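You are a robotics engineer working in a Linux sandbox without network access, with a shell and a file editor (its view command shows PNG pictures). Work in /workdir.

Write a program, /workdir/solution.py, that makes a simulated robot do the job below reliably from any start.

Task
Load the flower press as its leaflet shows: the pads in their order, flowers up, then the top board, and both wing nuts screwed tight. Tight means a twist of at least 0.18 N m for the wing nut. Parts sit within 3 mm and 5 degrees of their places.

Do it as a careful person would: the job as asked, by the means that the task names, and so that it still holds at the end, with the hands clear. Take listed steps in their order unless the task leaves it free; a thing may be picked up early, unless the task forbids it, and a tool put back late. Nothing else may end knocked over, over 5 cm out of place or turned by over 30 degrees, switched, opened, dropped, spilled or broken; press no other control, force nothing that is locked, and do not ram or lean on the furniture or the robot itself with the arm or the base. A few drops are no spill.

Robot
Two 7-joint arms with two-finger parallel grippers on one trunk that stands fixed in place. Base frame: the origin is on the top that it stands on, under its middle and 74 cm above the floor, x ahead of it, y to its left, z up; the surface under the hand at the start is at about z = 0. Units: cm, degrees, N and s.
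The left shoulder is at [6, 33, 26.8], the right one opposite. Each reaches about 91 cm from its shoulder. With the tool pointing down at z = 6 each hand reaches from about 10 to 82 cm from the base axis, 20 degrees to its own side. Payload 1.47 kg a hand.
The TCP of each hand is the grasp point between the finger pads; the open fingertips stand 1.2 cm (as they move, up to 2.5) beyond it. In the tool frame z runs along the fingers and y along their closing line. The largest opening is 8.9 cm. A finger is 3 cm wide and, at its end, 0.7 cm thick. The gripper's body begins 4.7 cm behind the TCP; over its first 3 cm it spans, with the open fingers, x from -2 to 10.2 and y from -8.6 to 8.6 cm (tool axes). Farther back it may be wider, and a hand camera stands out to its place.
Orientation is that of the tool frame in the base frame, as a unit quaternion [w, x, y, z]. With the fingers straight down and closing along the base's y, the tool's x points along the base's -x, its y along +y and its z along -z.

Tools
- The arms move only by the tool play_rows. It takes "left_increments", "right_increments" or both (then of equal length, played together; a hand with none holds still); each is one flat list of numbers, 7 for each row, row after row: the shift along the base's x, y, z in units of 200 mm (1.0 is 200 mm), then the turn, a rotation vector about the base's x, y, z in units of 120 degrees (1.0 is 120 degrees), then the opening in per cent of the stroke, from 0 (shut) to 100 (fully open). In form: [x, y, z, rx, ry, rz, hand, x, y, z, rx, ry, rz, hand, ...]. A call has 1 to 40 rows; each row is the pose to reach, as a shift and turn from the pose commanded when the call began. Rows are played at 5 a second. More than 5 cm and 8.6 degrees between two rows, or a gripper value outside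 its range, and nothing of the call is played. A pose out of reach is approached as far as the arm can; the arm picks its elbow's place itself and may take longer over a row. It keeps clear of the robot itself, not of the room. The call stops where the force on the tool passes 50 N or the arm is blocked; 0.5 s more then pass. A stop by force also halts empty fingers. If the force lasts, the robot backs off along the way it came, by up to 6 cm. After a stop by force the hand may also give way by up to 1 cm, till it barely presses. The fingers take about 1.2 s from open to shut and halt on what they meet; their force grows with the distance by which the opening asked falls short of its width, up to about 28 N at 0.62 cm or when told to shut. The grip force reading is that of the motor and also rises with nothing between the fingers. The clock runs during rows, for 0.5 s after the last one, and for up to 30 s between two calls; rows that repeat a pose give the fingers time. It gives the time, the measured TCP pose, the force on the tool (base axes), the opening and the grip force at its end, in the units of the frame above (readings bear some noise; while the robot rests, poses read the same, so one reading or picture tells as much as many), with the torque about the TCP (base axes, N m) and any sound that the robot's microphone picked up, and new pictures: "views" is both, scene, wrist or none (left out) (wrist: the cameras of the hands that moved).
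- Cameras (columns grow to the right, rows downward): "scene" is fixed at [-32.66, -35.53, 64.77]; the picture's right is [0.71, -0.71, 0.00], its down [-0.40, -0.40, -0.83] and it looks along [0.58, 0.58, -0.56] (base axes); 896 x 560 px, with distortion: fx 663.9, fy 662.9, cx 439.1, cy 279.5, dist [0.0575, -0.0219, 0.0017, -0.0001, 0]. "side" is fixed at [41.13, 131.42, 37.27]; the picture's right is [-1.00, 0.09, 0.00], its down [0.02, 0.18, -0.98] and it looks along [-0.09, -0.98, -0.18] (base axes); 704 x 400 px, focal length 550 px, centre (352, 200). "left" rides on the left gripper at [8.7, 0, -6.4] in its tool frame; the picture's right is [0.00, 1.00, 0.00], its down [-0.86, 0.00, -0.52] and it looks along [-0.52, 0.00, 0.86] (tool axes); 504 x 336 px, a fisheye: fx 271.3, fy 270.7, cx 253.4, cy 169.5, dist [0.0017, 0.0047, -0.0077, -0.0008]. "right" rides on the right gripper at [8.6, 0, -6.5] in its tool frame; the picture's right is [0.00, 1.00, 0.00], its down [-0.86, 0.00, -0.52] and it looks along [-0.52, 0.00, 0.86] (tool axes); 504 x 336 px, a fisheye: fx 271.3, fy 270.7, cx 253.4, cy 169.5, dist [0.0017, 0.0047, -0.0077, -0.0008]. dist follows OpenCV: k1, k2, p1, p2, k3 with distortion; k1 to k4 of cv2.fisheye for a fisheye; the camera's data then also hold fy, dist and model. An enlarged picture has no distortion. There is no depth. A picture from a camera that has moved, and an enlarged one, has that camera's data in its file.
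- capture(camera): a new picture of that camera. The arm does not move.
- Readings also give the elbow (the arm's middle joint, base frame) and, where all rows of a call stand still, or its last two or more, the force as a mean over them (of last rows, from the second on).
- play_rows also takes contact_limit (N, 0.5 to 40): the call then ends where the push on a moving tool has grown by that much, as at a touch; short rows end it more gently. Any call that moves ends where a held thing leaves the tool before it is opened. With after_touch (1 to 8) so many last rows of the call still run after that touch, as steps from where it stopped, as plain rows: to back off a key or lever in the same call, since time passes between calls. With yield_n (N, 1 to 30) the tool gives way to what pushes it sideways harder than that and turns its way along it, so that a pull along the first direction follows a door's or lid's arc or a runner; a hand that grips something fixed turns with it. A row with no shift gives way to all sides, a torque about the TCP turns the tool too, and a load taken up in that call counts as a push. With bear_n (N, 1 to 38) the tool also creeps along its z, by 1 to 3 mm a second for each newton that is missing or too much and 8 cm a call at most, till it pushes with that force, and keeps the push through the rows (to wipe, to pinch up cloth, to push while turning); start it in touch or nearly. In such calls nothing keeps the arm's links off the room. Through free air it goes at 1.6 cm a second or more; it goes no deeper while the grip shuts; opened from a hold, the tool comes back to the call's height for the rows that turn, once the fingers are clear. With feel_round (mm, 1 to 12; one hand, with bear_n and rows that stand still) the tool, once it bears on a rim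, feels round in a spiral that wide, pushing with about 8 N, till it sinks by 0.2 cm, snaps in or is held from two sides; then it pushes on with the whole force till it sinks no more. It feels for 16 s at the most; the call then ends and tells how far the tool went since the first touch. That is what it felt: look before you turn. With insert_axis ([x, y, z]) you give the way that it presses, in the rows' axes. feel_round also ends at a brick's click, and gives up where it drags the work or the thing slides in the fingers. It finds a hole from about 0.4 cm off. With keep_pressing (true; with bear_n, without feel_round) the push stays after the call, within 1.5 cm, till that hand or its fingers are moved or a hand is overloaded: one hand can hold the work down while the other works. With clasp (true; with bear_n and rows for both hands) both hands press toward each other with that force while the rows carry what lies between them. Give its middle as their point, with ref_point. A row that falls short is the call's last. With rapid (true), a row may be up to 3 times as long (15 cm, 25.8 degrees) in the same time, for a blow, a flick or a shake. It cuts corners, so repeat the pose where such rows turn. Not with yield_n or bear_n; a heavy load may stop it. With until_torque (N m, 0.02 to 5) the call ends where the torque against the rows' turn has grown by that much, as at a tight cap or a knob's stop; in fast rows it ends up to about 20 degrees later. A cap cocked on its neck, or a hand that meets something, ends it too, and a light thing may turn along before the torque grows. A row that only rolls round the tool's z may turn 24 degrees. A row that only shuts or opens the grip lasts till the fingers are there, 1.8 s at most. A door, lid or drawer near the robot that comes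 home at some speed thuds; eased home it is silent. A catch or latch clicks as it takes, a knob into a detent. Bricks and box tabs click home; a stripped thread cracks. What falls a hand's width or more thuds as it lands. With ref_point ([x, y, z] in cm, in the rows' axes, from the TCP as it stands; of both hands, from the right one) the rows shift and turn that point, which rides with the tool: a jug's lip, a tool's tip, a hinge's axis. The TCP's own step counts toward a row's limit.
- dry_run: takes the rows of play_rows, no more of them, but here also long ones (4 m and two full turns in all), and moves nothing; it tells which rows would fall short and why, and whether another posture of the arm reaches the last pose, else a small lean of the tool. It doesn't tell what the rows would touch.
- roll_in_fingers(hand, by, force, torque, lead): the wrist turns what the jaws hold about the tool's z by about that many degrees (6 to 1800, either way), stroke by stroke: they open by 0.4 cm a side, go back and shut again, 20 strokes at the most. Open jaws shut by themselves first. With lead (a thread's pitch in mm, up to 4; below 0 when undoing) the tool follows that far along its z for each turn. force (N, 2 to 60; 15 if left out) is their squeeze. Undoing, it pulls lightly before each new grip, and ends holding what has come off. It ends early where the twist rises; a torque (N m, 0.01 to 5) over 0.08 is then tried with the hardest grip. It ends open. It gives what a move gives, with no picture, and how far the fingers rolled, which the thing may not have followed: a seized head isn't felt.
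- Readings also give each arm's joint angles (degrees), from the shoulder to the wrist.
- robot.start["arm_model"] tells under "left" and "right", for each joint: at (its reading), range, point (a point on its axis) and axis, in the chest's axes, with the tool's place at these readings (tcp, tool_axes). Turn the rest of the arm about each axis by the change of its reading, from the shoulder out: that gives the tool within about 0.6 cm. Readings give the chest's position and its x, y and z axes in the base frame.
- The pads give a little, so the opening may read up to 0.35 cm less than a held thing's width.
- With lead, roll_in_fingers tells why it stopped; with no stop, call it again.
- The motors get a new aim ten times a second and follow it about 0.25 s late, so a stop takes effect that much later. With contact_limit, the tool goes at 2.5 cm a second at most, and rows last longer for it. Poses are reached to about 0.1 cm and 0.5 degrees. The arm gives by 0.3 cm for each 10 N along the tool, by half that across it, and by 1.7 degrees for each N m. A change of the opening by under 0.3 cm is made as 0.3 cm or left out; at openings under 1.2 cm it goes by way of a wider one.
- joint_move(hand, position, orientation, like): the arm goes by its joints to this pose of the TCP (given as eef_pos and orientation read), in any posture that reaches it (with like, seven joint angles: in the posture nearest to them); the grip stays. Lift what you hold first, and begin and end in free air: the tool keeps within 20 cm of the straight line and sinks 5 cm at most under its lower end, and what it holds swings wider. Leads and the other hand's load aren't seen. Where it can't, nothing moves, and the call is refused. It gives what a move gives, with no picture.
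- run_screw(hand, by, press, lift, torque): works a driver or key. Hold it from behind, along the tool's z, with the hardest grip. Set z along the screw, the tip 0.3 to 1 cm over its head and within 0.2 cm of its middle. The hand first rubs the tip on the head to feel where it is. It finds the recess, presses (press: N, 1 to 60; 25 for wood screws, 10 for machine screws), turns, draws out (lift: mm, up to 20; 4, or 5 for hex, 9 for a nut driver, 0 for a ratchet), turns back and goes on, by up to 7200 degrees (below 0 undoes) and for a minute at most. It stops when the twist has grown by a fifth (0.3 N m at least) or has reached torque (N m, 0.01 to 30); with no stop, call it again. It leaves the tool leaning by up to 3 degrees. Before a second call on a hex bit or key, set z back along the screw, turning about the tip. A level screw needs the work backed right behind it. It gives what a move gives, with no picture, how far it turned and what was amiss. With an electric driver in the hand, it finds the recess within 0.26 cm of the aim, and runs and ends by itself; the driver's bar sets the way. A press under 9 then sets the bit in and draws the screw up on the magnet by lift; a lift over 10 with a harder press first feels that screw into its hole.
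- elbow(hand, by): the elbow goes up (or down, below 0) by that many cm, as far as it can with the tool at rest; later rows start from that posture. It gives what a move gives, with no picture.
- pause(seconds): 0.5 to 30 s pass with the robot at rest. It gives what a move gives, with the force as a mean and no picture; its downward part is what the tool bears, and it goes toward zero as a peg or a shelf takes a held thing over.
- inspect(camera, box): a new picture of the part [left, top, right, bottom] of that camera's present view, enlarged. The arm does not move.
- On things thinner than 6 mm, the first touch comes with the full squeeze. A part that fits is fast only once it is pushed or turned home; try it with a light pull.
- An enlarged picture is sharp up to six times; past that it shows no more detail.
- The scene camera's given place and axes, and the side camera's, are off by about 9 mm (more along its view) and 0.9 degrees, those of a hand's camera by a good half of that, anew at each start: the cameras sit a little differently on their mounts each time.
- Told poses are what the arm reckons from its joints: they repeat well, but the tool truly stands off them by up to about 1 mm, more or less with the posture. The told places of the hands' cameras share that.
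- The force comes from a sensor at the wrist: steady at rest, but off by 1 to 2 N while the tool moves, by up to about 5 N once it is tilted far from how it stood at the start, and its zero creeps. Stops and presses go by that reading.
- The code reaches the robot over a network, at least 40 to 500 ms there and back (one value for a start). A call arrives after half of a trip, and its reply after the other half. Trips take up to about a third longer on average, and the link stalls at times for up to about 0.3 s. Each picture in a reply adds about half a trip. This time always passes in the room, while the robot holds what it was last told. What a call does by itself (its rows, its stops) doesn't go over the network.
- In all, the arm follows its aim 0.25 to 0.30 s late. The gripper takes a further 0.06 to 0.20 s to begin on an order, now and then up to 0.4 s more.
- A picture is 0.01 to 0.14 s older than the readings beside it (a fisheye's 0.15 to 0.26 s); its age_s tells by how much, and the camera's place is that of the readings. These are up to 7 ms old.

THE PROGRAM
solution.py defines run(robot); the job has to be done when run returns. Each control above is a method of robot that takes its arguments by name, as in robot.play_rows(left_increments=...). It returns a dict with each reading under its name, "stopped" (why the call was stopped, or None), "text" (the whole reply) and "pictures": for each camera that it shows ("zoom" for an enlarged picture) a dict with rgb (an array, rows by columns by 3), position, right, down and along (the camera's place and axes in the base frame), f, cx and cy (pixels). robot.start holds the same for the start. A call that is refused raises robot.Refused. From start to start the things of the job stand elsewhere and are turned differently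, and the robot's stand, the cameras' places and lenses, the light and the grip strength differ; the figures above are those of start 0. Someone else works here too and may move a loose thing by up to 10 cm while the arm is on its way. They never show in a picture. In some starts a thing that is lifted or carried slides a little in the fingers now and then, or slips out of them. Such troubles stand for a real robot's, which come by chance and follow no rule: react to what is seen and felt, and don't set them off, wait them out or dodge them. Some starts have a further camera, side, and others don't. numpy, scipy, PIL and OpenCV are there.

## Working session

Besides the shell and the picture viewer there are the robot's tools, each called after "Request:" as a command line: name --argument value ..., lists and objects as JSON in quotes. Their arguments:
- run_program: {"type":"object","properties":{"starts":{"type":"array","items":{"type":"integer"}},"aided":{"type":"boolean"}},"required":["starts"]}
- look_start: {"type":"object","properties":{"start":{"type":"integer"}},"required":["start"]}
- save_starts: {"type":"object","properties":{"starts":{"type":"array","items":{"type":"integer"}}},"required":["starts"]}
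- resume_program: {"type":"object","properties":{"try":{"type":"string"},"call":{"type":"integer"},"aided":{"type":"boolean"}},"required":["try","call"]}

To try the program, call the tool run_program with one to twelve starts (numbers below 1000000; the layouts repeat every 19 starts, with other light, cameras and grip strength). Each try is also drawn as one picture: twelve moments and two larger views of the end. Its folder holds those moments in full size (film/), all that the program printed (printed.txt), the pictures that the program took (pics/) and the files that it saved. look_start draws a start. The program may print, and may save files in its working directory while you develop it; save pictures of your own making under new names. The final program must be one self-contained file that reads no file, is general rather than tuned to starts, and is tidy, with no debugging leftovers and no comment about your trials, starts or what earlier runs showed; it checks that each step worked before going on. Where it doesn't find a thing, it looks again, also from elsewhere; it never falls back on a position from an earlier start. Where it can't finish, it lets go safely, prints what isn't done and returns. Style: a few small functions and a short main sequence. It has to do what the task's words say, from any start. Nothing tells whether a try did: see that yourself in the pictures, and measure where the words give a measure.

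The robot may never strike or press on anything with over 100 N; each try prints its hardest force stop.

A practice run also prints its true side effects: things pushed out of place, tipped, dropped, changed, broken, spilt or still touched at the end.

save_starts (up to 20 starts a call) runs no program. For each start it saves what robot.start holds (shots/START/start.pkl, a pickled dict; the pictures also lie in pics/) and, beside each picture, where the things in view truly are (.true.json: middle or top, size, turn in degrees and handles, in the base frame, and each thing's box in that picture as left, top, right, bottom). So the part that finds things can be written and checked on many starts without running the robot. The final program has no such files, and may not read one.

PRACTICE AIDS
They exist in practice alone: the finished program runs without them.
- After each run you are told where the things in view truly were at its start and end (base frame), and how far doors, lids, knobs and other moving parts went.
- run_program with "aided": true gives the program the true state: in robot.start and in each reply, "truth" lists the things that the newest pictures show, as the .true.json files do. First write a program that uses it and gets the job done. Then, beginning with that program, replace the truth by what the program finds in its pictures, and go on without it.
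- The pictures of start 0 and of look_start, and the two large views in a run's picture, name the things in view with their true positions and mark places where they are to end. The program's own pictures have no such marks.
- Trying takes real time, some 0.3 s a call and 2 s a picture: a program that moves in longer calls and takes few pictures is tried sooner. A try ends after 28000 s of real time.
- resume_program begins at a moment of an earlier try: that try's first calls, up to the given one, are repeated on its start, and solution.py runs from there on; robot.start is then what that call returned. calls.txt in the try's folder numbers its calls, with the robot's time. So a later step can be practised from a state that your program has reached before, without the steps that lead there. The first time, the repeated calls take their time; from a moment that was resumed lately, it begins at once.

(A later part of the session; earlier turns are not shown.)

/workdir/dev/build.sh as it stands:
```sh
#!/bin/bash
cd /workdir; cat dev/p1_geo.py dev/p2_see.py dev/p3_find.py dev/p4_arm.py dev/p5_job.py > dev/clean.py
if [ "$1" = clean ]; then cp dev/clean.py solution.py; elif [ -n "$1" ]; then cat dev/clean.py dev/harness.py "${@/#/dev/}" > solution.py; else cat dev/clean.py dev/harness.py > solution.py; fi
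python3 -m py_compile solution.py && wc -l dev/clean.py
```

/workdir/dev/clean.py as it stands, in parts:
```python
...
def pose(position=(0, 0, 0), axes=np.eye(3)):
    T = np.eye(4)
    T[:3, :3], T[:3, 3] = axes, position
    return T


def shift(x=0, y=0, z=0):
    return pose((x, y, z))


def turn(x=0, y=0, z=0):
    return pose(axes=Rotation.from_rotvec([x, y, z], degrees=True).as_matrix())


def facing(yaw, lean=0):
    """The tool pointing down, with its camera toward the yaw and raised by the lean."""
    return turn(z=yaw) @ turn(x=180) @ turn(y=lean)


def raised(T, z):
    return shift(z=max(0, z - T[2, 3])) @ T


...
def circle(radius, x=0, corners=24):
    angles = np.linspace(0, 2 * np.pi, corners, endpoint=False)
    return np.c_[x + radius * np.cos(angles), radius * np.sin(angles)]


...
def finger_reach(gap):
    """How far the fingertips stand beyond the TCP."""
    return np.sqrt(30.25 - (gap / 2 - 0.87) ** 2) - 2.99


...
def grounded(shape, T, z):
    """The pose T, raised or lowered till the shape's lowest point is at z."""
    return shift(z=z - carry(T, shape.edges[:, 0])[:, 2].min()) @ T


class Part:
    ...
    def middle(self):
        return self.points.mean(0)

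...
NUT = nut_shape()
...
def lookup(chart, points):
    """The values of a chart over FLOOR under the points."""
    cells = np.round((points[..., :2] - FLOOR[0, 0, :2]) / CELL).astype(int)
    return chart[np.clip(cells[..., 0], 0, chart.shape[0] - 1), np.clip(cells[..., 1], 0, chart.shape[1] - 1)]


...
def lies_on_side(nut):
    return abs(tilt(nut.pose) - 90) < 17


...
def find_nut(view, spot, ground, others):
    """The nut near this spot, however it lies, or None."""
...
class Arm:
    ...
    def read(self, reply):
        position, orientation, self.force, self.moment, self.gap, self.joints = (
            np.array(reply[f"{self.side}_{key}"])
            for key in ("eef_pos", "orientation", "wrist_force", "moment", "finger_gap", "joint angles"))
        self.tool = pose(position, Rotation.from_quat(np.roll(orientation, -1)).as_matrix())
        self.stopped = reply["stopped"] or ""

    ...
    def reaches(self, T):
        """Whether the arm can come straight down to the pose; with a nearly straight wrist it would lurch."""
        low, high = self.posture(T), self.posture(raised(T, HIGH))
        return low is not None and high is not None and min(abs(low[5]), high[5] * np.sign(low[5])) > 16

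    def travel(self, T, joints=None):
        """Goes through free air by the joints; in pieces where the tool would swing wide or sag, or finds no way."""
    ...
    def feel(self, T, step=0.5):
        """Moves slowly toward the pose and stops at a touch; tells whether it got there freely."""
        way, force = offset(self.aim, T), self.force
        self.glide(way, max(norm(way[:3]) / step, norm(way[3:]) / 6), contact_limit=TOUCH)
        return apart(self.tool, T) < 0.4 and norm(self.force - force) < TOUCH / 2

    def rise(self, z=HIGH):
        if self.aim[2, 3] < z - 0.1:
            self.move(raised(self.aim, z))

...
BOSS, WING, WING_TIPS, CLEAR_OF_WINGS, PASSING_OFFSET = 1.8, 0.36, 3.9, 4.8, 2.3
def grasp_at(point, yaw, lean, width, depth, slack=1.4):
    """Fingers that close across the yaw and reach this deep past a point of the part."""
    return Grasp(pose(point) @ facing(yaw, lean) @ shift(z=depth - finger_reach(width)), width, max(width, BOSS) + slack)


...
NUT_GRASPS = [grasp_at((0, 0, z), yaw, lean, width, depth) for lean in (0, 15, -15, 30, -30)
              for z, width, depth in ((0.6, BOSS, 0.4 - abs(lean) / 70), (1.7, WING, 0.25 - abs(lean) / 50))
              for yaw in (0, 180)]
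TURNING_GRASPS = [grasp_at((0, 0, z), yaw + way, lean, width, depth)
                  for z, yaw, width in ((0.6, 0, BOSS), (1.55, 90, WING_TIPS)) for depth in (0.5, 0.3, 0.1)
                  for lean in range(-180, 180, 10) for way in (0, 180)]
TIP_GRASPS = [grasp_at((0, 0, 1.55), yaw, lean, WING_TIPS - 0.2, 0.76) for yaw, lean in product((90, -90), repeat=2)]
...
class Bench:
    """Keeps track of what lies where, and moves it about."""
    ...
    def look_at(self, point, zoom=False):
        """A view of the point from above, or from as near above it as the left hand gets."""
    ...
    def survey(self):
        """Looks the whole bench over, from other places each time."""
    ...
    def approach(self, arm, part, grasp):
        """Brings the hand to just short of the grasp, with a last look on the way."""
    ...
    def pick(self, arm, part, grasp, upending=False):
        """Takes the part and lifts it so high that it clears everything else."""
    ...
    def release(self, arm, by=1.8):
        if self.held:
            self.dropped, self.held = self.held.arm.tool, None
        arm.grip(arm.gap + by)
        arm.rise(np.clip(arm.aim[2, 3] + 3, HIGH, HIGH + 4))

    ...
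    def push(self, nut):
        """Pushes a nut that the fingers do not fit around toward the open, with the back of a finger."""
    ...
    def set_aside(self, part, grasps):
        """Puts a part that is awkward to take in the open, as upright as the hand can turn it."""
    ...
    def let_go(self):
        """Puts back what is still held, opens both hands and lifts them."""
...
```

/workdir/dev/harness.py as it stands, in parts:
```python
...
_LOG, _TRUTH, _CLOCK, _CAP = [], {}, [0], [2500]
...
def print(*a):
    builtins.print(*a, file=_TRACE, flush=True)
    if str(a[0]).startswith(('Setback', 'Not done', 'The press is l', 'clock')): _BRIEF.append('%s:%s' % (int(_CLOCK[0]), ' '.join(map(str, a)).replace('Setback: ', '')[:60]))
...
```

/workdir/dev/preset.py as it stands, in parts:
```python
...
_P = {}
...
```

```bash
cd /workdir/dev; grep -v "^   \. \|find_nut\|appraise\|survey \[\|      press\|plan .* none\|start_nut \[" ../runs/057_start114/trace.txt | cut -c1-170; grep "push\|slide_press" ../runs/057_start114/trace.txt | grep -v "travel<\|pic " | sed 's/J \[[^]]*\]//' | cut -c1-170
```

```text
dict(start=114,layers=6,press=(27.7,-23.3,0,-66),mount=[0.038, -0.439, 0.292, -0.48, -0.383, 0.418],skip=7,steps=1,cases=[(1,4.2,7,0,40),(-2,-4.0,7,0,-40),(6,3.0,13,90,0)
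      wing n [ 24.72 -16.59   7.77] y88 t1 err [0.02 0.01 0.07] y-0.1 t0
      wing n [ 21.75 -21.44   0.88] y107 t90 err [ 0.05 -0.04 -0.02] y-0.4 t90
584.3 plan [0.0s] press left grasp [ 0.    0.    5.33 -0.    0.    0.  ] w5.8 goal [ 34. -16.   0.] y-66 t0
591.2 look_again [0.7s] press [ 27.84 -23.39   4.  ] y-66 t0 F err [ 0.14 -0.09  0.  ] y-0.1 t0
      wing n [ 24.97 -16.35   8.12] y87 t1 err [-0.03 -0.05  0.42] y0.2 t0
      wing n [ 21.93 -21.61   0.88] y105 t90 err [ 0.23 -0.21 -0.02] y-1.8 t90
652.0 plan [0.0s] press left grasp [ 0.    0.    5.33 -0.    0.    0.  ] w5.8 goal [ 34. -16.   0.] y-66 t0
661.3 look_again [0.6s] press [ 27.96 -23.19   4.  ] y-66 t0 F err [-0.04 -0.19  0.  ] y-0.1 t0
      wing n [30.82 -9.36  8.07] y88 t1 err [ 0.02 -0.06  0.37] y0.8 t0
      wing n [ 21.73 -21.46   0.88] y108 t90 err [ 0.03 -0.06 -0.02] y0.7 t90
728.6 plan [0.2s] wing nut left grasp [ -0.     1.66   1.55 -69.28 -69.28 -69.28] w3.7 goal [29.7   6.    1.15] y135 t24
736.7 look_again [0.2s] wing n [ 21.79 -21.64   0.88] y107 t90 err [ 0.09 -0.24 -0.02] y-0.4 t90
Setback: stopped in row 23 (left hand): the held thing left the tool; the commanded pose is now the measured one
      wing n [30.79 -9.37  8.1 ] y88 t2 err [-0.01 -0.07  0.4 ] y0.8 t0
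      wing n [29.17  4.74  1.92] y31 t1 err [ 0.17 -0.06  0.02] y-0.5 t0
807.0 plan [0.0s] wing nut left grasp [ 0.    0.    2.71 -0.    0.    0.  ] w1.8 goal [ 37.04 -22.87   7.25] y90 t0
815.3 look_again [0.2s] wing n [29.17  4.55  1.93] y32 t2 err [ 0.17 -0.25  0.03] y-0.3 t0
Setback: DROP 1
      wing n [30.83 -9.39  8.02] y88 t2 err [ 0.03 -0.09  0.32] y0.9 t0
      wing n [ 39.01 -17.26   1.1 ] y111 t0 err [ 0.01 -0.06  0.  ] y0.1 t0
893.1 look_again [0.2s] wing n [ 39.07 -17.44   1.11] y111 t0 err [ 0.07 -0.24  0.01] y-0.4 t0
      wing n [30.83 -9.4   7.95] y87 t2 err [ 0.03 -0.1   0.25] y0.5 t0
      wing n [ 41.03 -24.52   1.11] y46 t1 err [ 0.03 -0.02  0.01] y0.2 t0
954.7 plan [0.7s] wing nut left grasp [-0.    0.    3.45 -0.   -0.   90.  ] w3.9 goal [29.7  4.   0.8] y90 t0
Setback: the wing nut is not where it was
      wing n [30.82 -9.41  7.99] y88 t2 err [ 0.02 -0.11  0.29] y0.5 t0
      wing n [ 41.03 -24.5    1.12] y46 t1 err [0.03 0.   0.02] y0.2 t0
1011.1 plan [0.7s] wing nut left grasp [  0.    -0.     3.45  -0.     0.   -90.  ] w3.9 goal [29.7  4.   0.8] y90 t0
1018.0 look_again [0.2s] wing n [ 40.99 -24.61   1.12] y46 t1 err [-0.01 -0.11  0.02] y0.5 t0
      wing n [30.8  -9.39  8.02] y88 t1 err [ 0.   -0.09  0.32] y0.7 t0
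      wing n [29.74  3.95  1.92] y90 t1 err [ 0.14 -0.05  0.02] y0.3 t0
1082.9 plan [0.0s] wing nut left grasp [ 0.    0.    2.71 -0.    0.    0.  ] w1.8 goal [ 36.89 -22.95   7.25] y90 t0
1092.3 look_again [0.2s] wing n [29.75  3.82  1.92] y90 t1 err [ 0.15 -0.18  0.02] y-0.2 t0
Setback: a pose is out of reach
      wing n [30.79 -9.42  7.99] y87 t2 err [-0.01 -0.12  0.29] y0.5 t0
      wing n [29.88  3.95  1.92] y90 t1 err [ 0.08 -0.05  0.02] y0.5 t0
1158.1 plan [0.0s] wing nut left grasp [ 0.    0.    2.71 -0.    0.    0.  ] w1.8 goal [ 36.91 -22.97   7.25] y90 t0
1167.4 look_again [0.2s] wing n [29.94  3.78  1.92] y90 t2 err [ 0.14 -0.22  0.02] y0.1 t0
Setback: DROP 3
      wing n [30.77 -9.36  8.12] y87 t1 err [-0.03 -0.06  0.42] y0.0 t0
      wing n [ 39.   -14.03   0.88] y-113 t90 err [-0.   -0.03 -0.02] y-0.0 t90
1245.4 look_again [0.2s] wing n [ 38.94 -14.23   0.88] y-113 t90 err [-0.06 -0.23 -0.02] y-0.1 t90
      wing n [30.78 -9.38  8.03] y88 t2 err [-0.02 -0.08  0.33] y0.6 t0
      wing n [37.5  -8.23  0.88] y-39 t90 err [ 0.1  -0.03 -0.02] y-0.3 t90
1311.1 look_again [0.2s] wing n [37.5  -8.27  0.88] y-39 t90 err [ 0.1  -0.07 -0.02] y0.1 t90
      wing n [30.79 -9.36  8.06] y87 t1 err [-0.01 -0.06  0.36] y0.5 t0
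      wing n [ 41.95 -13.44   0.88] y-41 t90 err [ 0.15 -0.04 -0.02] y-1.5 t90
1376.3 plan [0.1s] wing nut left grasp [  0.     1.66   1.55 -69.28  69.28  69.28] w3.7 goal [29.9   4.    1.68] y90 t90
1386.9 look_again [0.2s] wing n [ 41.89 -13.63   0.88] y-40 t90 err [ 0.09 -0.23 -0.02] y-0.1 t90
Setback: stopped in row 1 (left hand): the held thing left the tool; the commanded pose is now the measured one
      wing n [30.76 -9.36  8.17] y87 t1 err [-0.04 -0.06  0.47] y0.3 t0
      wing n [ 43.38 -12.23   1.12] y74 t1 err [ 0.18 -0.03  0.02] y0.8 t0
1447.8 plan [0.0s] wing nut left grasp [ 0.    0.    2.71 -0.    0.    0.  ] w1.8 goal [ 36.82 -22.96   7.25] y90 t0
1457.2 look_again [0.2s] wing n [ 43.35 -12.39   1.13] y73 t2 err [ 0.15 -0.19  0.03] y-0.2 t0
Setback: DROP 4
      wing n [30.77 -9.38  8.14] y87 t1 err [-0.03 -0.08  0.44] y0.3 t0
      wing n [ 27.2  -21.61   0.88] y-157 t90 err [ 0.2  -0.01 -0.02] y-0.2 t90
1523.5 plan [0.1s] wing nut left grasp [  0.     1.66   1.55 -69.28  69.28  69.28] w3.7 goal [29.7   4.    1.68] y90 t90
1531.8 look_again [0.2s] wing n [ 26.92 -21.64   0.88] y-158 t90 err [-0.08 -0.04 -0.02] y-0.6 t90
Setback: stopped in row 1 (left hand): the held thing left the tool; the commanded pose is now the measured one
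      wing n [30.79 -9.42  7.99] y87 t2 err [-0.01 -0.12  0.29] y0.4 t0
      wing n [ 26.85 -21.83   0.88] y-157 t90 err [ 0.15 -0.03 -0.02] y-1.3 t90
1598.8 look_again [0.2s] wing n [ 26.85 -21.82   0.88] y-157 t90 err [ 0.15 -0.02 -0.02] y-1.5 t90
      wing n [30.79 -9.41  7.97] y87 t2 err [-0.01 -0.11  0.27] y0.5 t0
      wing n [ 21.78 -16.04   0.96] y-107 t124 err [ 0.08 -0.04  0.16] y5.3 t124
1660.5 plan [0.6s] wing nut left grasp [  0.     1.76   0.07 -97.52 -97.52 -45.48] w3.9 goal [29.7   4.    1.68] y-96 t90
1668.3 look_again [0.2s] wing n [ 21.91 -16.07   0.88] y-111 t128 err [ 0.21 -0.07  0.08] y1.2 t124
Setback: stopped in row 1 (left hand): the held thing left the tool; the commanded pose is now the measured one
      wing n [30.8  -9.45  7.98] y87 t2 err [-0.   -0.15  0.28] y0.4 t0
      wing n [ 22.41 -15.85   0.88] y-111 t90 err [ 0.11 -0.05 -0.02] y1.5 t90
1725.9 plan [0.2s] wing nut left grasp [ -0.     1.66   1.55 -69.28 -69.28 -69.28] w3.7 goal [27.7   5.    1.15] y135 t24
1733.0 look_again [0.2s] wing n [ 22.46 -15.92   0.88] y-111 t90 err [ 0.16 -0.12 -0.02] y1.6 t90
Setback: the left arm fell short: stopped (left hand): the held thing left the tool; the commanded pose is now the measured one
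      wing n [30.79 -9.4   8.03] y87 t2 err [-0.01 -0.1   0.33] y0.4 t0
      wing n [26.02  1.33  1.68] y99 t90 err [ 0.12 -0.07 -0.02] y1.5 t90
1802.5 plan [0.2s] wing nut left grasp [ -0.     1.66   1.55 -69.28 -69.28 -69.28] w3.7 goal [29.9   6.    1.15] y135 t24
1811.6 look_again [0.2s] wing n [25.9   1.14  1.68] y99 t90 err [-0.   -0.26 -0.02] y2.3 t90
Setback: stopped in row 1 (left hand): the held thing left the tool; the commanded pose is now the measured one
      wing n [30.81 -9.4   7.94] y87 t2 err [ 0.01 -0.1   0.24] y0.4 t0
      wing n [28.08  2.08  2.17] y-5 t61 err [0.38 0.38 0.27] y-22.2 t180
Setback: the wing nut is not where it was
      wing n [30.79 -9.4   7.99] y87 t2 err [-0.01 -0.1   0.29] y0.3 t0
      wing n [28.33  2.1   1.94] y24 t3 err [0.63 0.4  0.04] y7.1 t180
1929.3 plan [0.0s] wing nut left grasp [ 0.    0.    2.71 -0.    0.    0.  ] w1.8 goal [ 36.88 -22.95   7.25] y90 t0
Setback: the wing nut is not where it was
      wing n [30.8  -9.38  8.09] y87 t1 err [ 0.   -0.08  0.39] y0.5 t0
      wing n [27.87  1.69  2.98] y15 t3 err [ 0.17 -0.01  1.08] y-1.6 t180
1989.6 plan [0.0s] wing nut left grasp [ 0.    0.    2.71 -0.    0.    0.  ] w1.8 goal [ 36.88 -22.99   7.25] y90 t0
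1998.0 look_again [0.2s] wing n [27.78  1.5   3.01] y16 t2 err [ 0.08 -0.2   1.11] y-0.9 t180
Setback: DROP 5
      wing n [30.8  -9.39  8.01] y87 t2 err [ 0.   -0.09  0.31] y0.3 t0
      wing n [ 43.9  -18.79   0.88] y111 t90 err [ 0.2   0.01 -0.02] y0.3 t90
2071.7 look_again [0.1s] wing n [ 43.78 -18.99   0.88] y110 t90 err [ 0.08 -0.19 -0.02] y-1.4 t90
      wing n [30.8  -9.38  8.03] y88 t1 err [ 0.   -0.08  0.33] y0.6 t0
      wing n [ 42.03 -11.27   0.88] y123 t90 err [ 0.13  0.03 -0.02] y0.4 t90
2124.6 plan [0.1s] wing nut left grasp [  0.     1.66   1.55 -69.28  69.28  69.28] w3.7 goal [29.7   4.    1.68] y90 t90
2131.4 look_again [0.2s] wing n [ 42.01 -11.31   0.88] y124 t90 err [ 0.11 -0.01 -0.02] y0.8 t90
Setback: stopped in row 5 (left hand): the held thing left the tool; the commanded pose is now the measured one
      wing n [30.82 -9.42  7.95] y87 t2 err [ 0.02 -0.12  0.25] y0.4 t0
      wing n [ 39.02 -14.22   0.77] y-46 t125 err [ 0.02 -0.12 -0.03] y0.5 t124
2201.1 look_again [0.2s] wing n [ 39.05 -14.41   0.75] y-47 t126 err [ 0.05 -0.31 -0.05] y0.1 t124
      wing n [30.77 -9.41  8.1 ] y86 t1 err [-0.03 -0.11  0.4 ] y-0.0 t0
      wing n [ 39.96 -24.48   0.88] y-126 t90 err [-0.04 -0.08 -0.02] y-0.7 t90
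2257.6 plan [0.1s] wing nut left grasp [  0.     1.66   1.55 -69.28  69.28  69.28] w3.7 goal [29.7   4.    1.68] y90 t90
2264.9 look_again [0.2s] wing n [ 39.98 -24.57   0.88] y-125 t90 err [-0.02 -0.17 -0.02] y0.0 t90
Setback: stopped in row 22 (left hand): the held thing left the tool; the commanded pose is now the measured one
      wing n [30.79 -9.39  8.06] y86 t1 err [-0.01 -0.09  0.36] y0.1 t0
      wing n [31.18  3.06  1.68] y84 t90 err [ 0.28 -0.04 -0.02] y1.9 t90
2333.7 plan [0.2s] wing nut left grasp [ -0.     1.66   1.55 -69.28 -69.28 -69.28] w3.7 goal [27.7   5.    1.15] y135 t24
2343.8 look_again [0.2s] wing n [30.93  2.88  1.68] y81 t90 err [ 0.03 -0.22 -0.02] y-1.0 t90
      wing n [30.81 -9.39  8.08] y86 t1 err [ 0.01 -0.09  0.38] y0.3 t0
      wing n [27.9   4.89  1.92] y112 t1 err [ 0.2  -0.01  0.02] y-0.5 t0
2418.1 plan [0.0s] wing nut left grasp [ -0.    -0.     2.71  -0.    -0.   180.  ] w1.8 goal [ 36.56 -23.1    7.25] y90 t0
2424.6 look_again [0.2s] wing n [27.75  4.79  1.94] y113 t3 err [ 0.05 -0.11  0.04] y-0.4 t0
2436.5 locate [0.1s] wing nut 0.84 in tool [-0.11 -0.05 -0.06 -0.42 -2.42  0.09]
2436.5 locate [0.1s] bolt 1.00 in tool [-0.14 -0.16 -2.07 -0.24  0.08  0.53]
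2440.4 thread_nut [0.3s] True bolt-seat [-0.12  0.14]
Not done: clock cap
clock 2514.5 cpu 356
   . 589.1 l grip<approach<take<slide_press [ 22.13 -23.27  13.98] yaw -70 lean 0 F [ 0.4  0.2 -0.1] Mz -0.03 gap 7.92   
   . 595.0 l feel<approach<take<slide_press [ 27.89 -23.32   8.34] yaw -66 lean 0 F [0.4 0.2 0. ] Mz -0.02 gap 7.92   
   . 597.0 l feel<take<slide_press<push [ 27.82 -23.42   5.27] yaw -66 lean 0 F [0.5 0.2 0.1] Mz -0.03 gap 7.92   
   . 598.7 l grip<close_on<take<slide_press [ 27.82 -23.42   5.42] yaw -66 lean 0 F [0.4 0.5 0.9] Mz 0.00 gap 5.60   
   . 599.8 l feel<slide_press<push<relocate [ 28.02 -23.22   5.47] yaw -66 lean 0 F [0.5 2.4 2.8] Mz 0.00 gap 5.60  row 3 (left hand): the force on the tool changed by as
   . 601.1 l grip<release<slide_press<push [ 27.91 -23.34   5.38] yaw -66 lean 0 F [0.4 0.6 0.1] Mz -0.02 gap 7.36   
   . 602.5 l move<rise<release<slide_press [ 27.91 -23.26  13.98] yaw -66 lean 0 F [0.3 0.4 0. ] Mz -0.02 gap 7.36   
   . 656.2 l grip<approach<take<slide_press [ 20.57 -20.07  14.06] yaw 128 lean 0 F [0.3 0.1 0.1] Mz -0.03 gap 7.97   
   . 665.1 l feel<approach<take<slide_press [ 27.97 -23.18   8.29] yaw -66 lean 0 F [0.4 0.  0.2] Mz -0.02 gap 7.97   
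   . 667.0 l feel<take<slide_press<push [ 27.99 -23.22   5.27] yaw -66 lean 0 F [0.4 0.2 0.3] Mz -0.02 gap 7.97   
   . 668.6 l grip<close_on<take<slide_press [ 28.01 -23.21   5.3 ] yaw -66 lean 0 F [0.8 0.8 0.9] Mz -0.01 gap 5.60   
   . 673.0 l feel<slide_press<push<relocate [ 33.94 -16.05   5.28] yaw -66 lean 0 F [-0.6 -1.7  0. ] Mz -0.02 gap 5.60   
   . 674.3 l grip<release<slide_press<push [ 33.99 -16.02   5.26] yaw -66 lean 0 F [0.2 0.1 0.2] Mz -0.01 gap 7.36   
   . 675.7 l move<rise<release<slide_press [ 34.04 -15.99  13.95] yaw -66 lean 0 F [ 0.2  0.2 -0.3] Mz 0.00 gap 7.36   
   . 889.2 l grip<approach<reach_for<push [ 39.6  -18.91  13.99] yaw -73 lean 0 F [0.2 0.3 0.3] Mz -0.03 gap 0.00   
   . 897.5 l feel<approach<reach_for<push [ 38.32 -14.05   5.69] yaw 29 lean 0 F [0.5 0.  0.5] Mz -0.02 gap 0.00   
   . 899.5 l feel<push<relocate<set_aside [ 38.32 -14.05   2.69] yaw 29 lean 1 F [0.3 0.1 0.3] Mz -0.02 gap 0.00   
   . 903.4 l feel<push<relocate<set_aside [ 42.29 -21.06   2.76] yaw 29 lean 1 F [0.5 0.2 0.4] Mz -0.01 gap 0.00   
   . 905.0 l grip<release<push<relocate [ 42.28 -21.03   2.72] yaw 29 lean 1 F [0.1 0.1 0.1] Mz -0.01 gap 1.81   
   . 906.6 l move<rise<release<push [ 42.31 -20.95  13.93] yaw 29 lean 1 F [ 0.3  0.  -0.1] Mz -0.03 gap 1.81   
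   . 1241.5 l grip<approach<reach_for<push [ 39.18 -16.14  13.95] yaw 263 lean 0 F [0.7 0.2 0.3] Mz -0.04 gap 0.00   
   . 1249.7 l feel<approach<reach_for<push [ 40.16 -17.59   5.67] yaw 0 lean 0 F [0.6 0.2 0.2] Mz -0.01 gap 0.00   
   . 1251.6 l feel<push<relocate<set_aside [ 40.25 -17.67   2.86] yaw 0 lean 0 F [1.4 0.  2.7] Mz 0.01 gap 0.00   
   . 1255.4 l feel<push<relocate<set_aside [40.25 -9.62  2.69] yaw 0 lean 0 F [0.5 0.1 0.2] Mz -0.02 gap 0.00   
   . 1256.7 l grip<release<push<relocate [40.25 -9.63  2.69] yaw 0 lean 0 F [0.5 0.  0. ] Mz -0.02 gap 1.81   
   . 1258.3 l move<rise<release<push [40.19 -9.64 13.95] yaw 0 lean 0 F [ 0.5  0.4 -0.1] Mz -0.03 gap 1.81   
   . 1308.6 l grip<approach<reach_for<push [35.98 -8.83 14.02] yaw 206 lean 0 F [ 0.6  0.  -0.1] Mz -0.03 gap 0.00   
   . 1315.1 l feel<approach<reach_for<push [36.92 -4.04  6.6 ] yaw 225 lean 25 F [0.  0.  0.3] Mz -0.01 gap 0.00   
   . 1316.9 l feel<push<relocate<set_aside [35.98 -5.03  3.9 ] yaw 225 lean 25 F [ 0.2 -0.1  0.4] Mz -0.02 gap 0.00   
   . 1320.8 l feel<push<relocate<set_aside [ 41.75 -10.59   3.93] yaw 225 lean 25 F [-0.5  0.5  1.2] Mz 0.01 gap 0.00   
   . 1322.1 l grip<release<push<relocate [ 41.71 -10.56   3.93] yaw 225 lean 25 F [0.1 0.5 1.7] Mz -0.02 gap 1.81   
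   . 1323.7 l move<rise<release<push [ 41.69 -10.61  14.05] yaw 225 lean 25 F [-0.1  0.   0.8] Mz -0.01 gap 1.81   
   . 1596.5 l grip<approach<reach_for<push [ 25.86 -23.42  14.02] yaw 226 lean 0 F [0.6 0.1 0.1] Mz -0.02 gap 0.00   
   . 1603.2 l feel<approach<reach_for<push [ 28.67 -24.98   5.72] yaw 210 lean 0 F [ 0.8 -0.3  0.3] Mz -0.01 gap 0.00   
   . 1605.2 l feel<push<relocate<set_aside [ 28.65 -24.98   2.65] yaw 210 lean 0 F [0.8 0.2 0.4] Mz -0.02 gap 0.00   
   . 1609.1 l feel<push<relocate<set_aside [ 24.6  -18.02   2.71] yaw 210 lean 0 F [0.7 0.  0.1] Mz -0.03 gap 0.00   
   . 1610.3 l grip<release<push<relocate [ 24.6  -18.01   2.7 ] yaw 210 lean 0 F [ 0.7 -0.1  0. ] Mz -0.02 gap 1.81   
   . 1611.9 l move<rise<release<push [ 24.63 -17.98  14.07] yaw 210 lean 0 F [0.6 0.  0. ] Mz -0.03 gap 1.81   
   . 1878.1 l grip<approach<reach_for<push [26.58 -0.01 14.04] yaw 226 lean 0 F [0.9 0.2 0. ] Mz -0.02 gap 0.00   
   . 2066.2 l grip<approach<reach_for<push [ 41.27 -18.37  14.01] yaw 211 lean 0 F [ 1.  -0.1  0.2] Mz -0.02 gap 0.00   
   . 2076.1 l feel<approach<reach_for<push [ 42.   -22.77   5.85] yaw 13 lean 25 F [ 1.6  0.5 -0.1] Mz -0.05 gap 0.00   
   . 2077.9 l feel<push<relocate<set_aside [ 43.29 -22.47   3.11] yaw 13 lean 25 F [ 1.6  0.4 -0.1] Mz -0.04 gap 0.00   
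   . 2081.7 l feel<push<relocate<set_aside [ 41.17 -14.83   3.18] yaw 13 lean 25 F [ 2.4 -1.   2.4] Mz -0.05 gap 0.00   
   . 2082.9 l grip<release<push<relocate [ 41.15 -14.81   3.18] yaw 13 lean 25 F [ 1.7 -0.4  2.9] Mz -0.03 gap 1.76   
   . 2084.8 l move<rise<release<push [ 41.18 -14.73  14.08] yaw 13 lean 25 F [ 1.8  0.4 -0.2] Mz -0.06 gap 1.81   
   . 2197.2 l grip<approach<reach_for<push [ 39.39 -16.03  14.02] yaw 270 lean 0 F [1.3 0.  0.2] Mz -0.01 gap 0.00   
   . 2205.4 l feel<approach<reach_for<push [ 39.29 -10.79   5.64] yaw 15 lean 1 F [1.1 0.3 0.1] Mz -0.02 gap 0.00   
   . 2207.3 l feel<push<relocate<set_aside [ 39.29 -10.8    2.66] yaw 15 lean 1 F [1.4 0.  0.3] Mz -0.01 gap 0.00   
   . 2214.3 l feel<push<relocate<set_aside [ 43.41 -26.27   2.64] yaw 15 lean 1 F [1.3 0.2 0.1] Mz -0.02 gap 0.00   
   . 2215.6 l grip<release<push<relocate [ 43.43 -26.28   2.65] yaw 15 lean 1 F [1.4 0.2 0. ] Mz -0.02 gap 1.81   
   . 2217.2 l move<rise<release<push [ 43.46 -26.26  13.89] yaw 15 lean 1 F [ 1.4  0.1 -0.4] Mz -0.01 gap 1.81   
```

```bash
cd /workdir/dev; grep -A14 "plan .*w3.[79] goal" ../runs/057_start114/trace.txt | grep "plan .*w3\|feel<take\|close_on\|rise<pick\|relocate<set_aside\|feel<put\|Setback" | grep -v "travel<\|pic \|approach" | sed 's/J \[[^]]*\]//' | cut -c1-175
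```

```text
728.6 plan [0.2s] wing nut left grasp [ -0.     1.66   1.55 -69.28 -69.28 -69.28] w3.7 goal [29.7   6.    1.15] y135 t24
   . 742.9 l feel<take<pick<relocate [ 22.22 -21.52   2.48] yaw 17 lean 0 F [0.5 0.1 0.2] Mz -0.02 gap 5.08   
   . 744.3 l grip<close_on<take<pick [ 22.24 -21.5    2.58] yaw 16 lean 0 F [0.5 0.2 0.5] Mz -0.01 gap 3.79   
   . 746.0 l move<rise<pick<relocate [ 22.17 -21.46  13.65] yaw 16 lean 0 F [ 0.4  0.1 -0.2] Mz -0.02 gap 3.79   
   . 747.4 l move<relocate<set_aside<start_nut [ 30.   -21.51  13.62] yaw 16 lean 0 F [-0.3 -0.2  0.2] Mz -0.02 gap 3.79   
954.7 plan [0.7s] wing nut left grasp [-0.    0.    3.45 -0.   -0.   90.  ] w3.9 goal [29.7  4.   0.8] y90 t0
Setback: the wing nut is not where it was
1011.1 plan [0.7s] wing nut left grasp [  0.    -0.     3.45  -0.     0.   -90.  ] w3.9 goal [29.7  4.   0.8] y90 t0
   . 1024.0 l feel<take<pick<relocate [ 41.02 -24.63   3.51] yaw -43 lean 1 F [0.5 0.2 0.4] Mz -0.01 gap 5.28   
   . 1025.4 l grip<close_on<take<pick [ 41.02 -24.63   3.51] yaw -43 lean 1 F [0.6 0.1 0.5] Mz -0.01 gap 3.84   
   . 1027.1 l move<rise<pick<relocate [ 40.96 -24.58  13.82] yaw -43 lean 1 F [0.6 0.1 0.1] Mz -0.02 gap 3.84   
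   . 1035.5 l feel<put<relocate<set_aside [29.64  4.09  4.25] yaw 0 lean 0 F [0.6 0.1 0. ] Mz -0.01 gap 3.84  row 22 (left hand): the force on the tool changed by as much as  
1376.3 plan [0.1s] wing nut left grasp [  0.     1.66   1.55 -69.28  69.28  69.28] w3.7 goal [29.9   4.    1.68] y90 t90
   . 1393.1 l feel<take<pick<relocate [ 41.58 -14.1    2.52] yaw 50 lean 0 F [0.7 0.  0.3] Mz -0.02 gap 5.08   
   . 1394.4 l grip<close_on<take<pick [ 41.57 -14.09   2.53] yaw 50 lean 0 F [0.5 0.3 1.1] Mz -0.03 gap 2.67  row 1 (left hand): the held thing left the tool; the commanded p 
Setback: stopped in row 1 (left hand): the held thing left the tool; the commanded pose is now the measured one
1523.5 plan [0.1s] wing nut left grasp [  0.     1.66   1.55 -69.28  69.28  69.28] w3.7 goal [29.7   4.    1.68] y90 t90
   . 1538.4 l feel<take<pick<relocate [ 26.68 -21.22   2.84] yaw -68 lean 0 F [0.6 0.  0.2] Mz -0.02 gap 5.08  row 6 (left hand): the force on the tool changed by as much as w
   . 1540.3 l grip<close_on<take<pick [ 26.83 -21.3    3.2 ] yaw -68 lean 0 F [0.8 0.3 1. ] Mz -0.02 gap 2.72  row 1 (left hand): the held thing left the tool; the commanded p
Setback: stopped in row 1 (left hand): the held thing left the tool; the commanded pose is now the measured one
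1660.5 plan [0.6s] wing nut left grasp [  0.     1.76   0.07 -97.52 -97.52 -45.48] w3.9 goal [29.7   4.    1.68] y-96 t90
   . 1674.4 l feel<take<pick<relocate [ 21.62 -16.14   2.93] yaw 159 lean 4 F [0.8 0.1 0.3] Mz 0.01 gap 5.28   
   . 1675.8 l grip<close_on<take<pick [ 21.61 -16.14   2.99] yaw 159 lean 4 F [0.8 0.6 2.4] Mz -0.01 gap 2.93  row 1 (left hand): the held thing left the tool; the commanded p
Setback: stopped in row 1 (left hand): the held thing left the tool; the commanded pose is now the measured one
1725.9 plan [0.2s] wing nut left grasp [ -0.     1.66   1.55 -69.28 -69.28 -69.28] w3.7 goal [27.7   5.    1.15] y135 t24
   . 1739.3 l feel<take<pick<relocate [ 22.07 -15.79   2.59] yaw 159 lean 0 F [0.8 0.1 0.1] Mz -0.01 gap 5.12   
   . 1740.8 l grip<close_on<take<pick [ 22.06 -15.78   2.58] yaw 159 lean 0 F [0.7 0.3 0.5] Mz -0.01 gap 3.79   
   . 1742.5 l move<rise<pick<relocate [ 21.97 -15.73  13.61] yaw 159 lean 0 F [ 1.  -0.3 -0.1] Mz -0.03 gap 3.79   
   . 1743.9 l move<relocate<set_aside<start_nut [ 29.96 -15.81  13.58] yaw 159 lean 0 F [ 0.7 -0.1 -0.2] Mz -0.03 gap 3.79   
Setback: the left arm fell short: stopped (left hand): the held thing left the tool; the commanded pose is now the measured one
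1802.5 plan [0.2s] wing nut left grasp [ -0.     1.66   1.55 -69.28 -69.28 -69.28] w3.7 goal [29.9   6.    1.15] y135 t24
   . 1817.5 l feel<take<pick<relocate [26.35  1.27  3.3 ] yaw 9 lean 0 F [0.9 0.2 0.1] Mz -0.02 gap 5.12   
   . 1818.8 l grip<close_on<take<pick [26.37  1.17  3.33] yaw 10 lean 0 F [1.  0.2 0.3] Mz -0.02 gap 2.72  row 1 (left hand): the held thing left the tool; the commanded p 
Setback: stopped in row 1 (left hand): the held thing left the tool; the commanded pose is now the measured one
2124.6 plan [0.1s] wing nut left grasp [  0.     1.66   1.55 -69.28  69.28  69.28] w3.7 goal [29.7   4.    1.68] y90 t90
   . 2137.7 l feel<take<pick<relocate [ 42.37 -11.09   2.52] yaw 214 lean 0 F [1.2 0.1 0.5] Mz 0.00 gap 5.08   
   . 2138.9 l grip<close_on<take<pick [ 42.38 -11.08   2.53] yaw 214 lean 0 F [1.2 0.1 0.8] Mz 0.00 gap 3.79   
   . 2140.8 l move<rise<pick<relocate [ 42.34 -11.08  13.18] yaw 214 lean 0 F [1.4 0.3 0.2] Mz -0.01 gap 2.67  row 5 (left hand): the held thing left the tool; the commanded p
Setback: stopped in row 5 (left hand): the held thing left the tool; the commanded pose is now the measured one
2257.6 plan [0.1s] wing nut left grasp [  0.     1.66   1.55 -69.28  69.28  69.28] w3.7 goal [29.7   4.    1.68] y90 t90
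   . 2271.3 l feel<take<pick<relocate [ 39.62 -24.3    2.56] yaw -35 lean 0 F [1.5 0.  0.5] Mz -0.01 gap 5.08   
   . 2272.8 l grip<close_on<take<pick [ 39.62 -24.3    2.58] yaw -35 lean 0 F [1.5 0.2 0.7] Mz 0.00 gap 3.77   
   . 2274.4 l move<rise<pick<relocate [ 39.58 -24.25  13.27] yaw -35 lean 0 F [ 1.2  0.1 -0.2] Mz -0.01 gap 3.77   
   . 2283.3 l feel<put<relocate<set_aside [31.31  3.91  3.33] yaw 180 lean 0 F [1.  0.3 2.1] Mz -0.01 gap 2.67  row 22 (left hand): the held thing left the tool; the commanded
Setback: stopped in row 22 (left hand): the held thing left the tool; the commanded pose is now the measured one
2333.7 plan [0.2s] wing nut left grasp [ -0.     1.66   1.55 -69.28 -69.28 -69.28] w3.7 goal [27.7   5.    1.15] y135 t24
   . 2349.8 l feel<take<pick<relocate [31.42  2.81  3.35] yaw -9 lean 0 F [1.5 0.1 0.4] Mz -0.01 gap 5.08   
   . 2351.2 l grip<close_on<take<pick [31.42  2.81  3.35] yaw -9 lean 0 F [1.3 0.3 0.5] Mz -0.01 gap 3.79   
   . 2352.8 l move<rise<pick<relocate [31.33  2.84 13.58] yaw -9 lean 0 F [ 1.3 -0.1 -0.1] Mz -0.01 gap 3.79   
   . 2361.4 l feel<put<relocate<set_aside [27.12  4.37  3.21] yaw 45 lean 66 F [ 2.8  1.1 -1.4] Mz 0.15 gap 3.72  row 23 (left hand): the force on the tool changed by as much 
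```

```bash
cd /workdir/dev; cat > tipbed.py <<'EOF'

# ======== test bed: stand up a nut that lies on its side (development only)
_CAP[0] = 9000
def _see(b):
    for k in range(3):
        b.look_at(np.r_[_P['at'], 1])
        t = min(_TRUTH['nuts'], key=lambda t: t['centre'][2])
        spot = np.array(t['centre'], float)
        n = find_nut(b.look_at(spot, zoom=True), spot, b.ground, [b.press])
        t = min(_TRUTH['nuts'], key=lambda t: t['centre'][2])
        if n: break
    b.nuts = [n]; b.missed = []; return n, t
_old_rest = rest_on
_ROLL = [0]
def rest_on(nut, *a):
    _ROLL[0] = np.degrees(np.arcsin(nut.pose[2, 0])); return _old_rest(nut, *a)
def _quiet(f, *a):
    try: f(*a); return ''
    except Setback as e: return '!'
def _try(b, n, variant):
    a = b.left; depth, shut, lean0 = variant
    grasps = [grasp_at((0, 0, 1.55), yaw, lean + d, WING_TIPS - 0.2, depth) for d in (lean0, -lean0) for yaw, lean in product((90, -90), repeat=2)]
    goals = []
    for yaw in (90, 270, 0, 180, 45, 135, 225, 315):
        goals += [shift(*_P['at'], 0.8) @ turn(z=yaw) @ grounded(NUT, turn(x=s * 24), 0) for s in (1, -1)]
    plan = b.plan(n, grasps, goals, [a])
    if plan is None: return 'noplan'
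    _, g, goal = plan
    b.approach(a, n, g); roll = _ROLL[0]; T = n.pose @ g.pose; a.feel(T); log = 'roll %d z %.2f' % (roll, a.tool[2, 3] - lookup(b.ground, n.middle))
    log += ' close' + _quiet(a.grip, shut); _quiet(a.grip, shut); log += ' %.2f' % a.gap
    if a.gap > shut + 0.3:
        log += ' rise' + _quiet(a.rise, 8); _quiet(a.rise, 8); log += ' %.2f' % a.gap
        log += ' travel' + _quiet(a.travel, raised(goal @ g.pose, 8)); _quiet(a.travel, raised(goal @ g.pose, 8)); log += ' %.2f' % a.gap
        if a.gap > shut + 0.3: log += ' put' + _quiet(a.feel, shift(z=-1) @ goal @ g.pose); log += ' %.2f z %.2f' % (a.gap, a.tool[2, 3] - (goal @ g.pose)[2, 3])
    _quiet(a.grip, max(a.gap + 1.8, 4.5)); a.rise()
    return log
def _run(robot):
    b = Bench(robot); a = b.left; b.survey(); rng = np.random.default_rng(_P['seed']); done = 0
    for step in range(_P['n'] * 5):
        if done >= _P['n']: break
        try:
            n, t = _see(b)
            if lies_on_side(n) and t['tilt'] == 90 and norm(n.middle[:2] - _P['at']) < 12 and np.ptp(lookup(b.ground, n.middle + np.c_[circle(3.5), np.zeros(24)])) == 0:
                v = _P['variants'][done % len(_P['variants'])]; log = _try(b, n, v); done += 1
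                m, u = _see(b); print('RESULT', v, log, '-> tilt', u['tilt'], 'at %.1f' % min(norm(np.array(u['centre'][:2]) - _P['at']), norm(np.array(u['centre'][:2]) - t['centre'][:2])))
                continue
            axial = [grasp_at((0, 0, 0), 0, 0, 2.16, 0)._replace(pose=shift(0, 0, 1.08) @ turn(z=w) @ turn(x=90) @ facing(y, 0) @ shift(z=0.7 - finger_reach(2.16)), width=2.16, opening=3.8) for w in (0, 180) for y in (0, 180)]
            plan = b.plan(n, sorted(NUT_GRASPS + TURNING_GRASPS + TIP_GRASPS + axial, key=lambda g: (n.pose @ g.pose)[2, 2].round(1)), [n.pose], [a])
            if plan is None: b.push(n); continue
            b.pick(a, n, plan[1]); a.rise(); a.travel(shift(*_P['at'], 7) @ facing(rng.uniform(0, 360) * 0 + rng.choice([90, 135, 180, 225]), 55 if t['tilt'] < 60 else 0)); b.release(a)
        except Setback as e:
            print('Setback:', e); b.let_go()
EOF
echo "dict(start=114,layers=6,press=(33.9,-16.1,0,-67),mount=[0.038, -0.439, 0.292, -0.48, -0.383, 0.418],at=(30,14),seed=0,n=18,variants=[(0.76,2.7,0),(0.76,0,0),(0.45,0,0)])" > preset.txt; ./build.sh preset.py tipbed.py; awk '$2>730 && $2<812' ../runs/057_start114/calls.txt | awk '{print $1,$2,$4}' | tr '\n' ';'
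```

```text
1371 dev/clean.py
435 731.6 play_rows;436 732.8 play_rows;437 735.5 joint_move;438 736.7 pause;439 736.8 inspect;440 741.1 play_rows;441 742.9 play_rows;442 744.3 play_rows;443 746.0 play_rows;444 747.4 play_rows;445 748.6 joint_move;446 749.8 joint_move;447 751.0 joint_move;448 752.4 joint_move;449 757.6 play_rows;450 759.1 play_rows;451 760.7 play_rows;452 761.6 play_rows;453 763.5 joint_move;454 766.0 joint_move;455 767.1 pause;456 767.2 capture;457 769.6 joint_move;458 770.7 pause;459 770.8 capture;460 772.3 joint_move;461 774.5 joint_move;462 775.5 pause;463 775.6 capture;464 779.9 joint_move;465 781.0 pause;466 781.1 capture;467 783.5 joint_move;468 784.5 pause;469 784.6 capture;470 794.9 joint_move;471 797.0 joint_move;472 798.1 pause;473 798.2 inspect;474 801.0 joint_move;475 802.1 pause;476 802.2 inspect;477 805.9 joint_move;478 807.0 pause;479 807.1 inspect;480 808.4 play_rows;481 809.6 play_rows;
```

Request:
resume_program --try "057_start114" --call 452 --aided true

```text
start 114: the program ran to its end; ended at 1387 s after 541 calls; force stops 0; side effects: none; picture: runs/058_start114/film.png
truly, at the start (base frame, cm): press base middle [18.3, 18.9, 4.8], turned -90.0 degrees; buttercup pad middle [33.7, 8.4, 1.3], turned 0.0 degrees; cornflower pad middle [33.7, 35.4, 1.3], turned 0.0 degrees; dog rose pad middle [33.7, 17.4, 1.3], turned 0.0 degrees; plain pad middle [33.7, 26.4, 1.3], turned 0.0 degrees; top board middle [38.3, -7.7, 1.2], turned -84.0 degrees; wing nut middle [14.6, -11.6, 1.1], turned -155.0 degrees; wing nut middle [22.1, -3.1, 1.9], turned 19.0 degrees; leaflet middle [55.4, 17.9, 13.3], turned -90.0 degrees; craft board middle [28.8, 17.8, 0.4], turned -90.0 degrees
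truly, at the end (base frame, cm): press base middle [33.8, -16.0, 4.0], turned -66.0 degrees; buttercup pad middle [33.8, -16.1, 2.1], turned -66.0 degrees; cornflower pad middle [33.9, -16.0, 2.9], turned -66.0 degrees; dog rose pad middle [33.9, -15.9, 3.8], turned -66.0 degrees; plain pad middle [33.9, -15.9, 4.7], turned -66.0 degrees; top board middle [33.9, -15.9, 5.8], turned -66.0 degrees; wing nut middle [30.3, 14.5, 1.7], turned -71.0 degrees; wing nut middle [30.8, -9.3, 7.7], turned 87.0 degrees; craft board middle [28.8, 17.8, 0.4], turned -90.0 degrees; leaflet middle [55.4, 17.9, 13.3], turned -90.0 degrees
838:a pose is out of reach | 871:a pose is out of reach | 931:the left arm finds no way | 963:the left arm finds no way | 995:a pose is out of reach | ... | 1059:the left arm finds no way | 1089:stopped in row 1 (left hand): the held thing left the tool;  | 1386:clock 1386.7 cpu 85
```

```bash
cd /workdir/dev; grep "RESULT\|Setback" ../runs/058_start114/trace.txt | cut -c1-200
```

```text
Setback: a pose is out of reach
Setback: a pose is out of reach
Setback: the left arm finds no way
Setback: the left arm finds no way
Setback: a pose is out of reach
Setback: a pose is out of reach
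Setback: the left arm finds no way
Setback: stopped in row 1 (left hand): the held thing left the tool; the commanded pose is now the measured one
RESULT (0.76, 2.7, 0) noplan -> tilt 90 at 0.0
RESULT (0.76, 0, 0) noplan -> tilt 90 at 0.0
RESULT (0.45, 0, 0) noplan -> tilt 90 at 0.0
RESULT (0.76, 2.7, 0) noplan -> tilt 90 at 0.0
RESULT (0.76, 0, 0) noplan -> tilt 90 at 0.0
RESULT (0.45, 0, 0) noplan -> tilt 90 at 0.0
RESULT (0.76, 2.7, 0) noplan -> tilt 90 at 0.0
RESULT (0.76, 0, 0) noplan -> tilt 90 at 0.0
RESULT (0.45, 0, 0) noplan -> tilt 90 at 0.0
RESULT (0.76, 2.7, 0) noplan -> tilt 90 at 0.0
RESULT (0.76, 0, 0) noplan -> tilt 90 at 0.0
RESULT (0.45, 0, 0) noplan -> tilt 90 at 0.0
RESULT (0.76, 2.7, 0) noplan -> tilt 90 at 0.0
RESULT (0.76, 0, 0) noplan -> tilt 90 at 0.0
RESULT (0.45, 0, 0) noplan -> tilt 90 at 0.0
RESULT (0.76, 2.7, 0) noplan -> tilt 90 at 0.0
RESULT (0.76, 0, 0) noplan -> tilt 90 at 0.0
RESULT (0.45, 0, 0) noplan -> tilt 90 at 0.0
```

```bash
cd /workdir/dev; python3 - <<'EOF'
s=open('tipbed.py').read()
a=s.index("    goals = []\n"); b=s.index("    if plan is None: return 'noplan'")
s=s[:a]+"    got = []; b.relocate = lambda p, g, goals: got.append(b.plan(p, g, goals, [a])); b.set_aside(n, grasps); plan = got[0]\n"+s[b:]
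s=s.replace("log = _try(b, n, v); done += 1","log = _try(b, n, v); done += 1\n                if log == 'noplan': return print('RESULT noplan')")
s=s.replace("a.travel(shift(*_P['at'], 7) @ facing(rng.uniform(0, 360) * 0 + rng.choice([90, 135, 180, 225]), 55 if t['tilt'] < 60 else 0))","a.travel(next(T for T in (shift(*_P['at'], 8) @ facing(y, 50 * (t['tilt'] < 60)) for y in rng.uniform(-120, 30, 20)) if a.reaches(T)))")
s=s.replace("< 12 and","< 16 and")
open('tipbed.py','w').write(s)
EOF
sed -i 's/at=(30,14)/at=(29,9)/; s/n=18/n=15/' preset.txt; ./build.sh preset.py tipbed.py; tail -n 3 ../runs/058_start114/calls.txt; awk '$2>1085 && $2<1135' ../runs/058_start114/calls.txt | awk '{print $1,$2,$4}' | tr '\n' ';'
```

```text
1371 dev/clean.py
988 1385.6 s joint_move
989 1386.7 s pause
990 1386.8 s inspect
678 1086.4 play_rows;679 1088.0 play_rows;680 1089.1 play_rows;681 1090.7 play_rows;682 1091.7 play_rows;683 1092.5 play_rows;684 1093.6 joint_move;685 1094.7 pause;686 1094.8 capture;687 1095.7 play_rows;688 1096.7 joint_move;689 1097.8 pause;690 1097.8 inspect;691 1100.7 play_rows;692 1101.9 play_rows;693 1108.1 joint_move;694 1109.2 pause;695 1109.3 inspect;696 1113.4 play_rows;697 1115.3 play_rows;698 1116.7 play_rows;699 1118.1 play_rows;700 1119.0 play_rows;701 1120.2 joint_move;702 1121.6 play_rows;703 1122.8 play_rows;704 1123.8 joint_move;705 1124.8 pause;706 1124.9 capture;707 1125.8 play_rows;708 1126.7 joint_move;709 1127.8 pause;710 1127.9 inspect;711 1130.4 play_rows;712 1131.3 joint_move;713 1132.4 pause;714 1132.5 capture;715 1133.4 play_rows;716 1134.3 joint_move;
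```

Request:
resume_program --try "057_start114" --call 452 --aided true

```text
start 114: the program ran to its end; ended at 2410 s after 1209 calls; force stops 0; side effects: none; picture: runs/059_start114/film.png
truly, at the start (base frame, cm): press base middle [18.3, 18.9, 4.8], turned -90.0 degrees; buttercup pad middle [33.7, 8.4, 1.3], turned 0.0 degrees; cornflower pad middle [33.7, 35.4, 1.3], turned 0.0 degrees; dog rose pad middle [33.7, 17.4, 1.3], turned 0.0 degrees; plain pad middle [33.7, 26.4, 1.3], turned 0.0 degrees; top board middle [38.3, -7.7, 1.2], turned -84.0 degrees; wing nut middle [14.6, -11.6, 1.1], turned -155.0 degrees; wing nut middle [22.1, -3.1, 1.9], turned 19.0 degrees; leaflet middle [55.4, 17.9, 13.3], turned -90.0 degrees; craft board middle [28.8, 17.8, 0.4], turned -90.0 degrees
truly, at the end (base frame, cm): press base middle [33.8, -16.0, 4.0], turned -66.0 degrees; buttercup pad middle [33.8, -16.1, 2.1], turned -66.0 degrees; cornflower pad middle [33.9, -16.0, 2.9], turned -66.0 degrees; dog rose pad middle [33.9, -15.9, 3.8], turned -66.0 degrees; plain pad middle [33.9, -15.9, 4.7], turned -66.0 degrees; top board middle [33.9, -15.9, 5.8], turned -66.0 degrees; wing nut middle [27.2, 4.5, 1.9], turned 29.0 degrees; wing nut middle [30.8, -9.3, 7.7], turned 87.0 degrees; craft board middle [28.7, 17.8, 0.4], turned -90.0 degrees; leaflet middle [55.4, 17.9, 13.3], turned -90.0 degrees; welcome sign middle [61.7, -21.4, 2.5], turned -90.0 degrees
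838:the left arm finds no way | 869:the left arm finds no way | 957:the left arm finds no way | 1053:the left arm finds no way | 1084:stopped in row 4 (left hand): the held thing left the tool;  | ... | 2176:the left arm finds no way | 2368:the left arm fell short: stopped (left hand): the held thing | 2410:clock 2410.0 cpu 112
```

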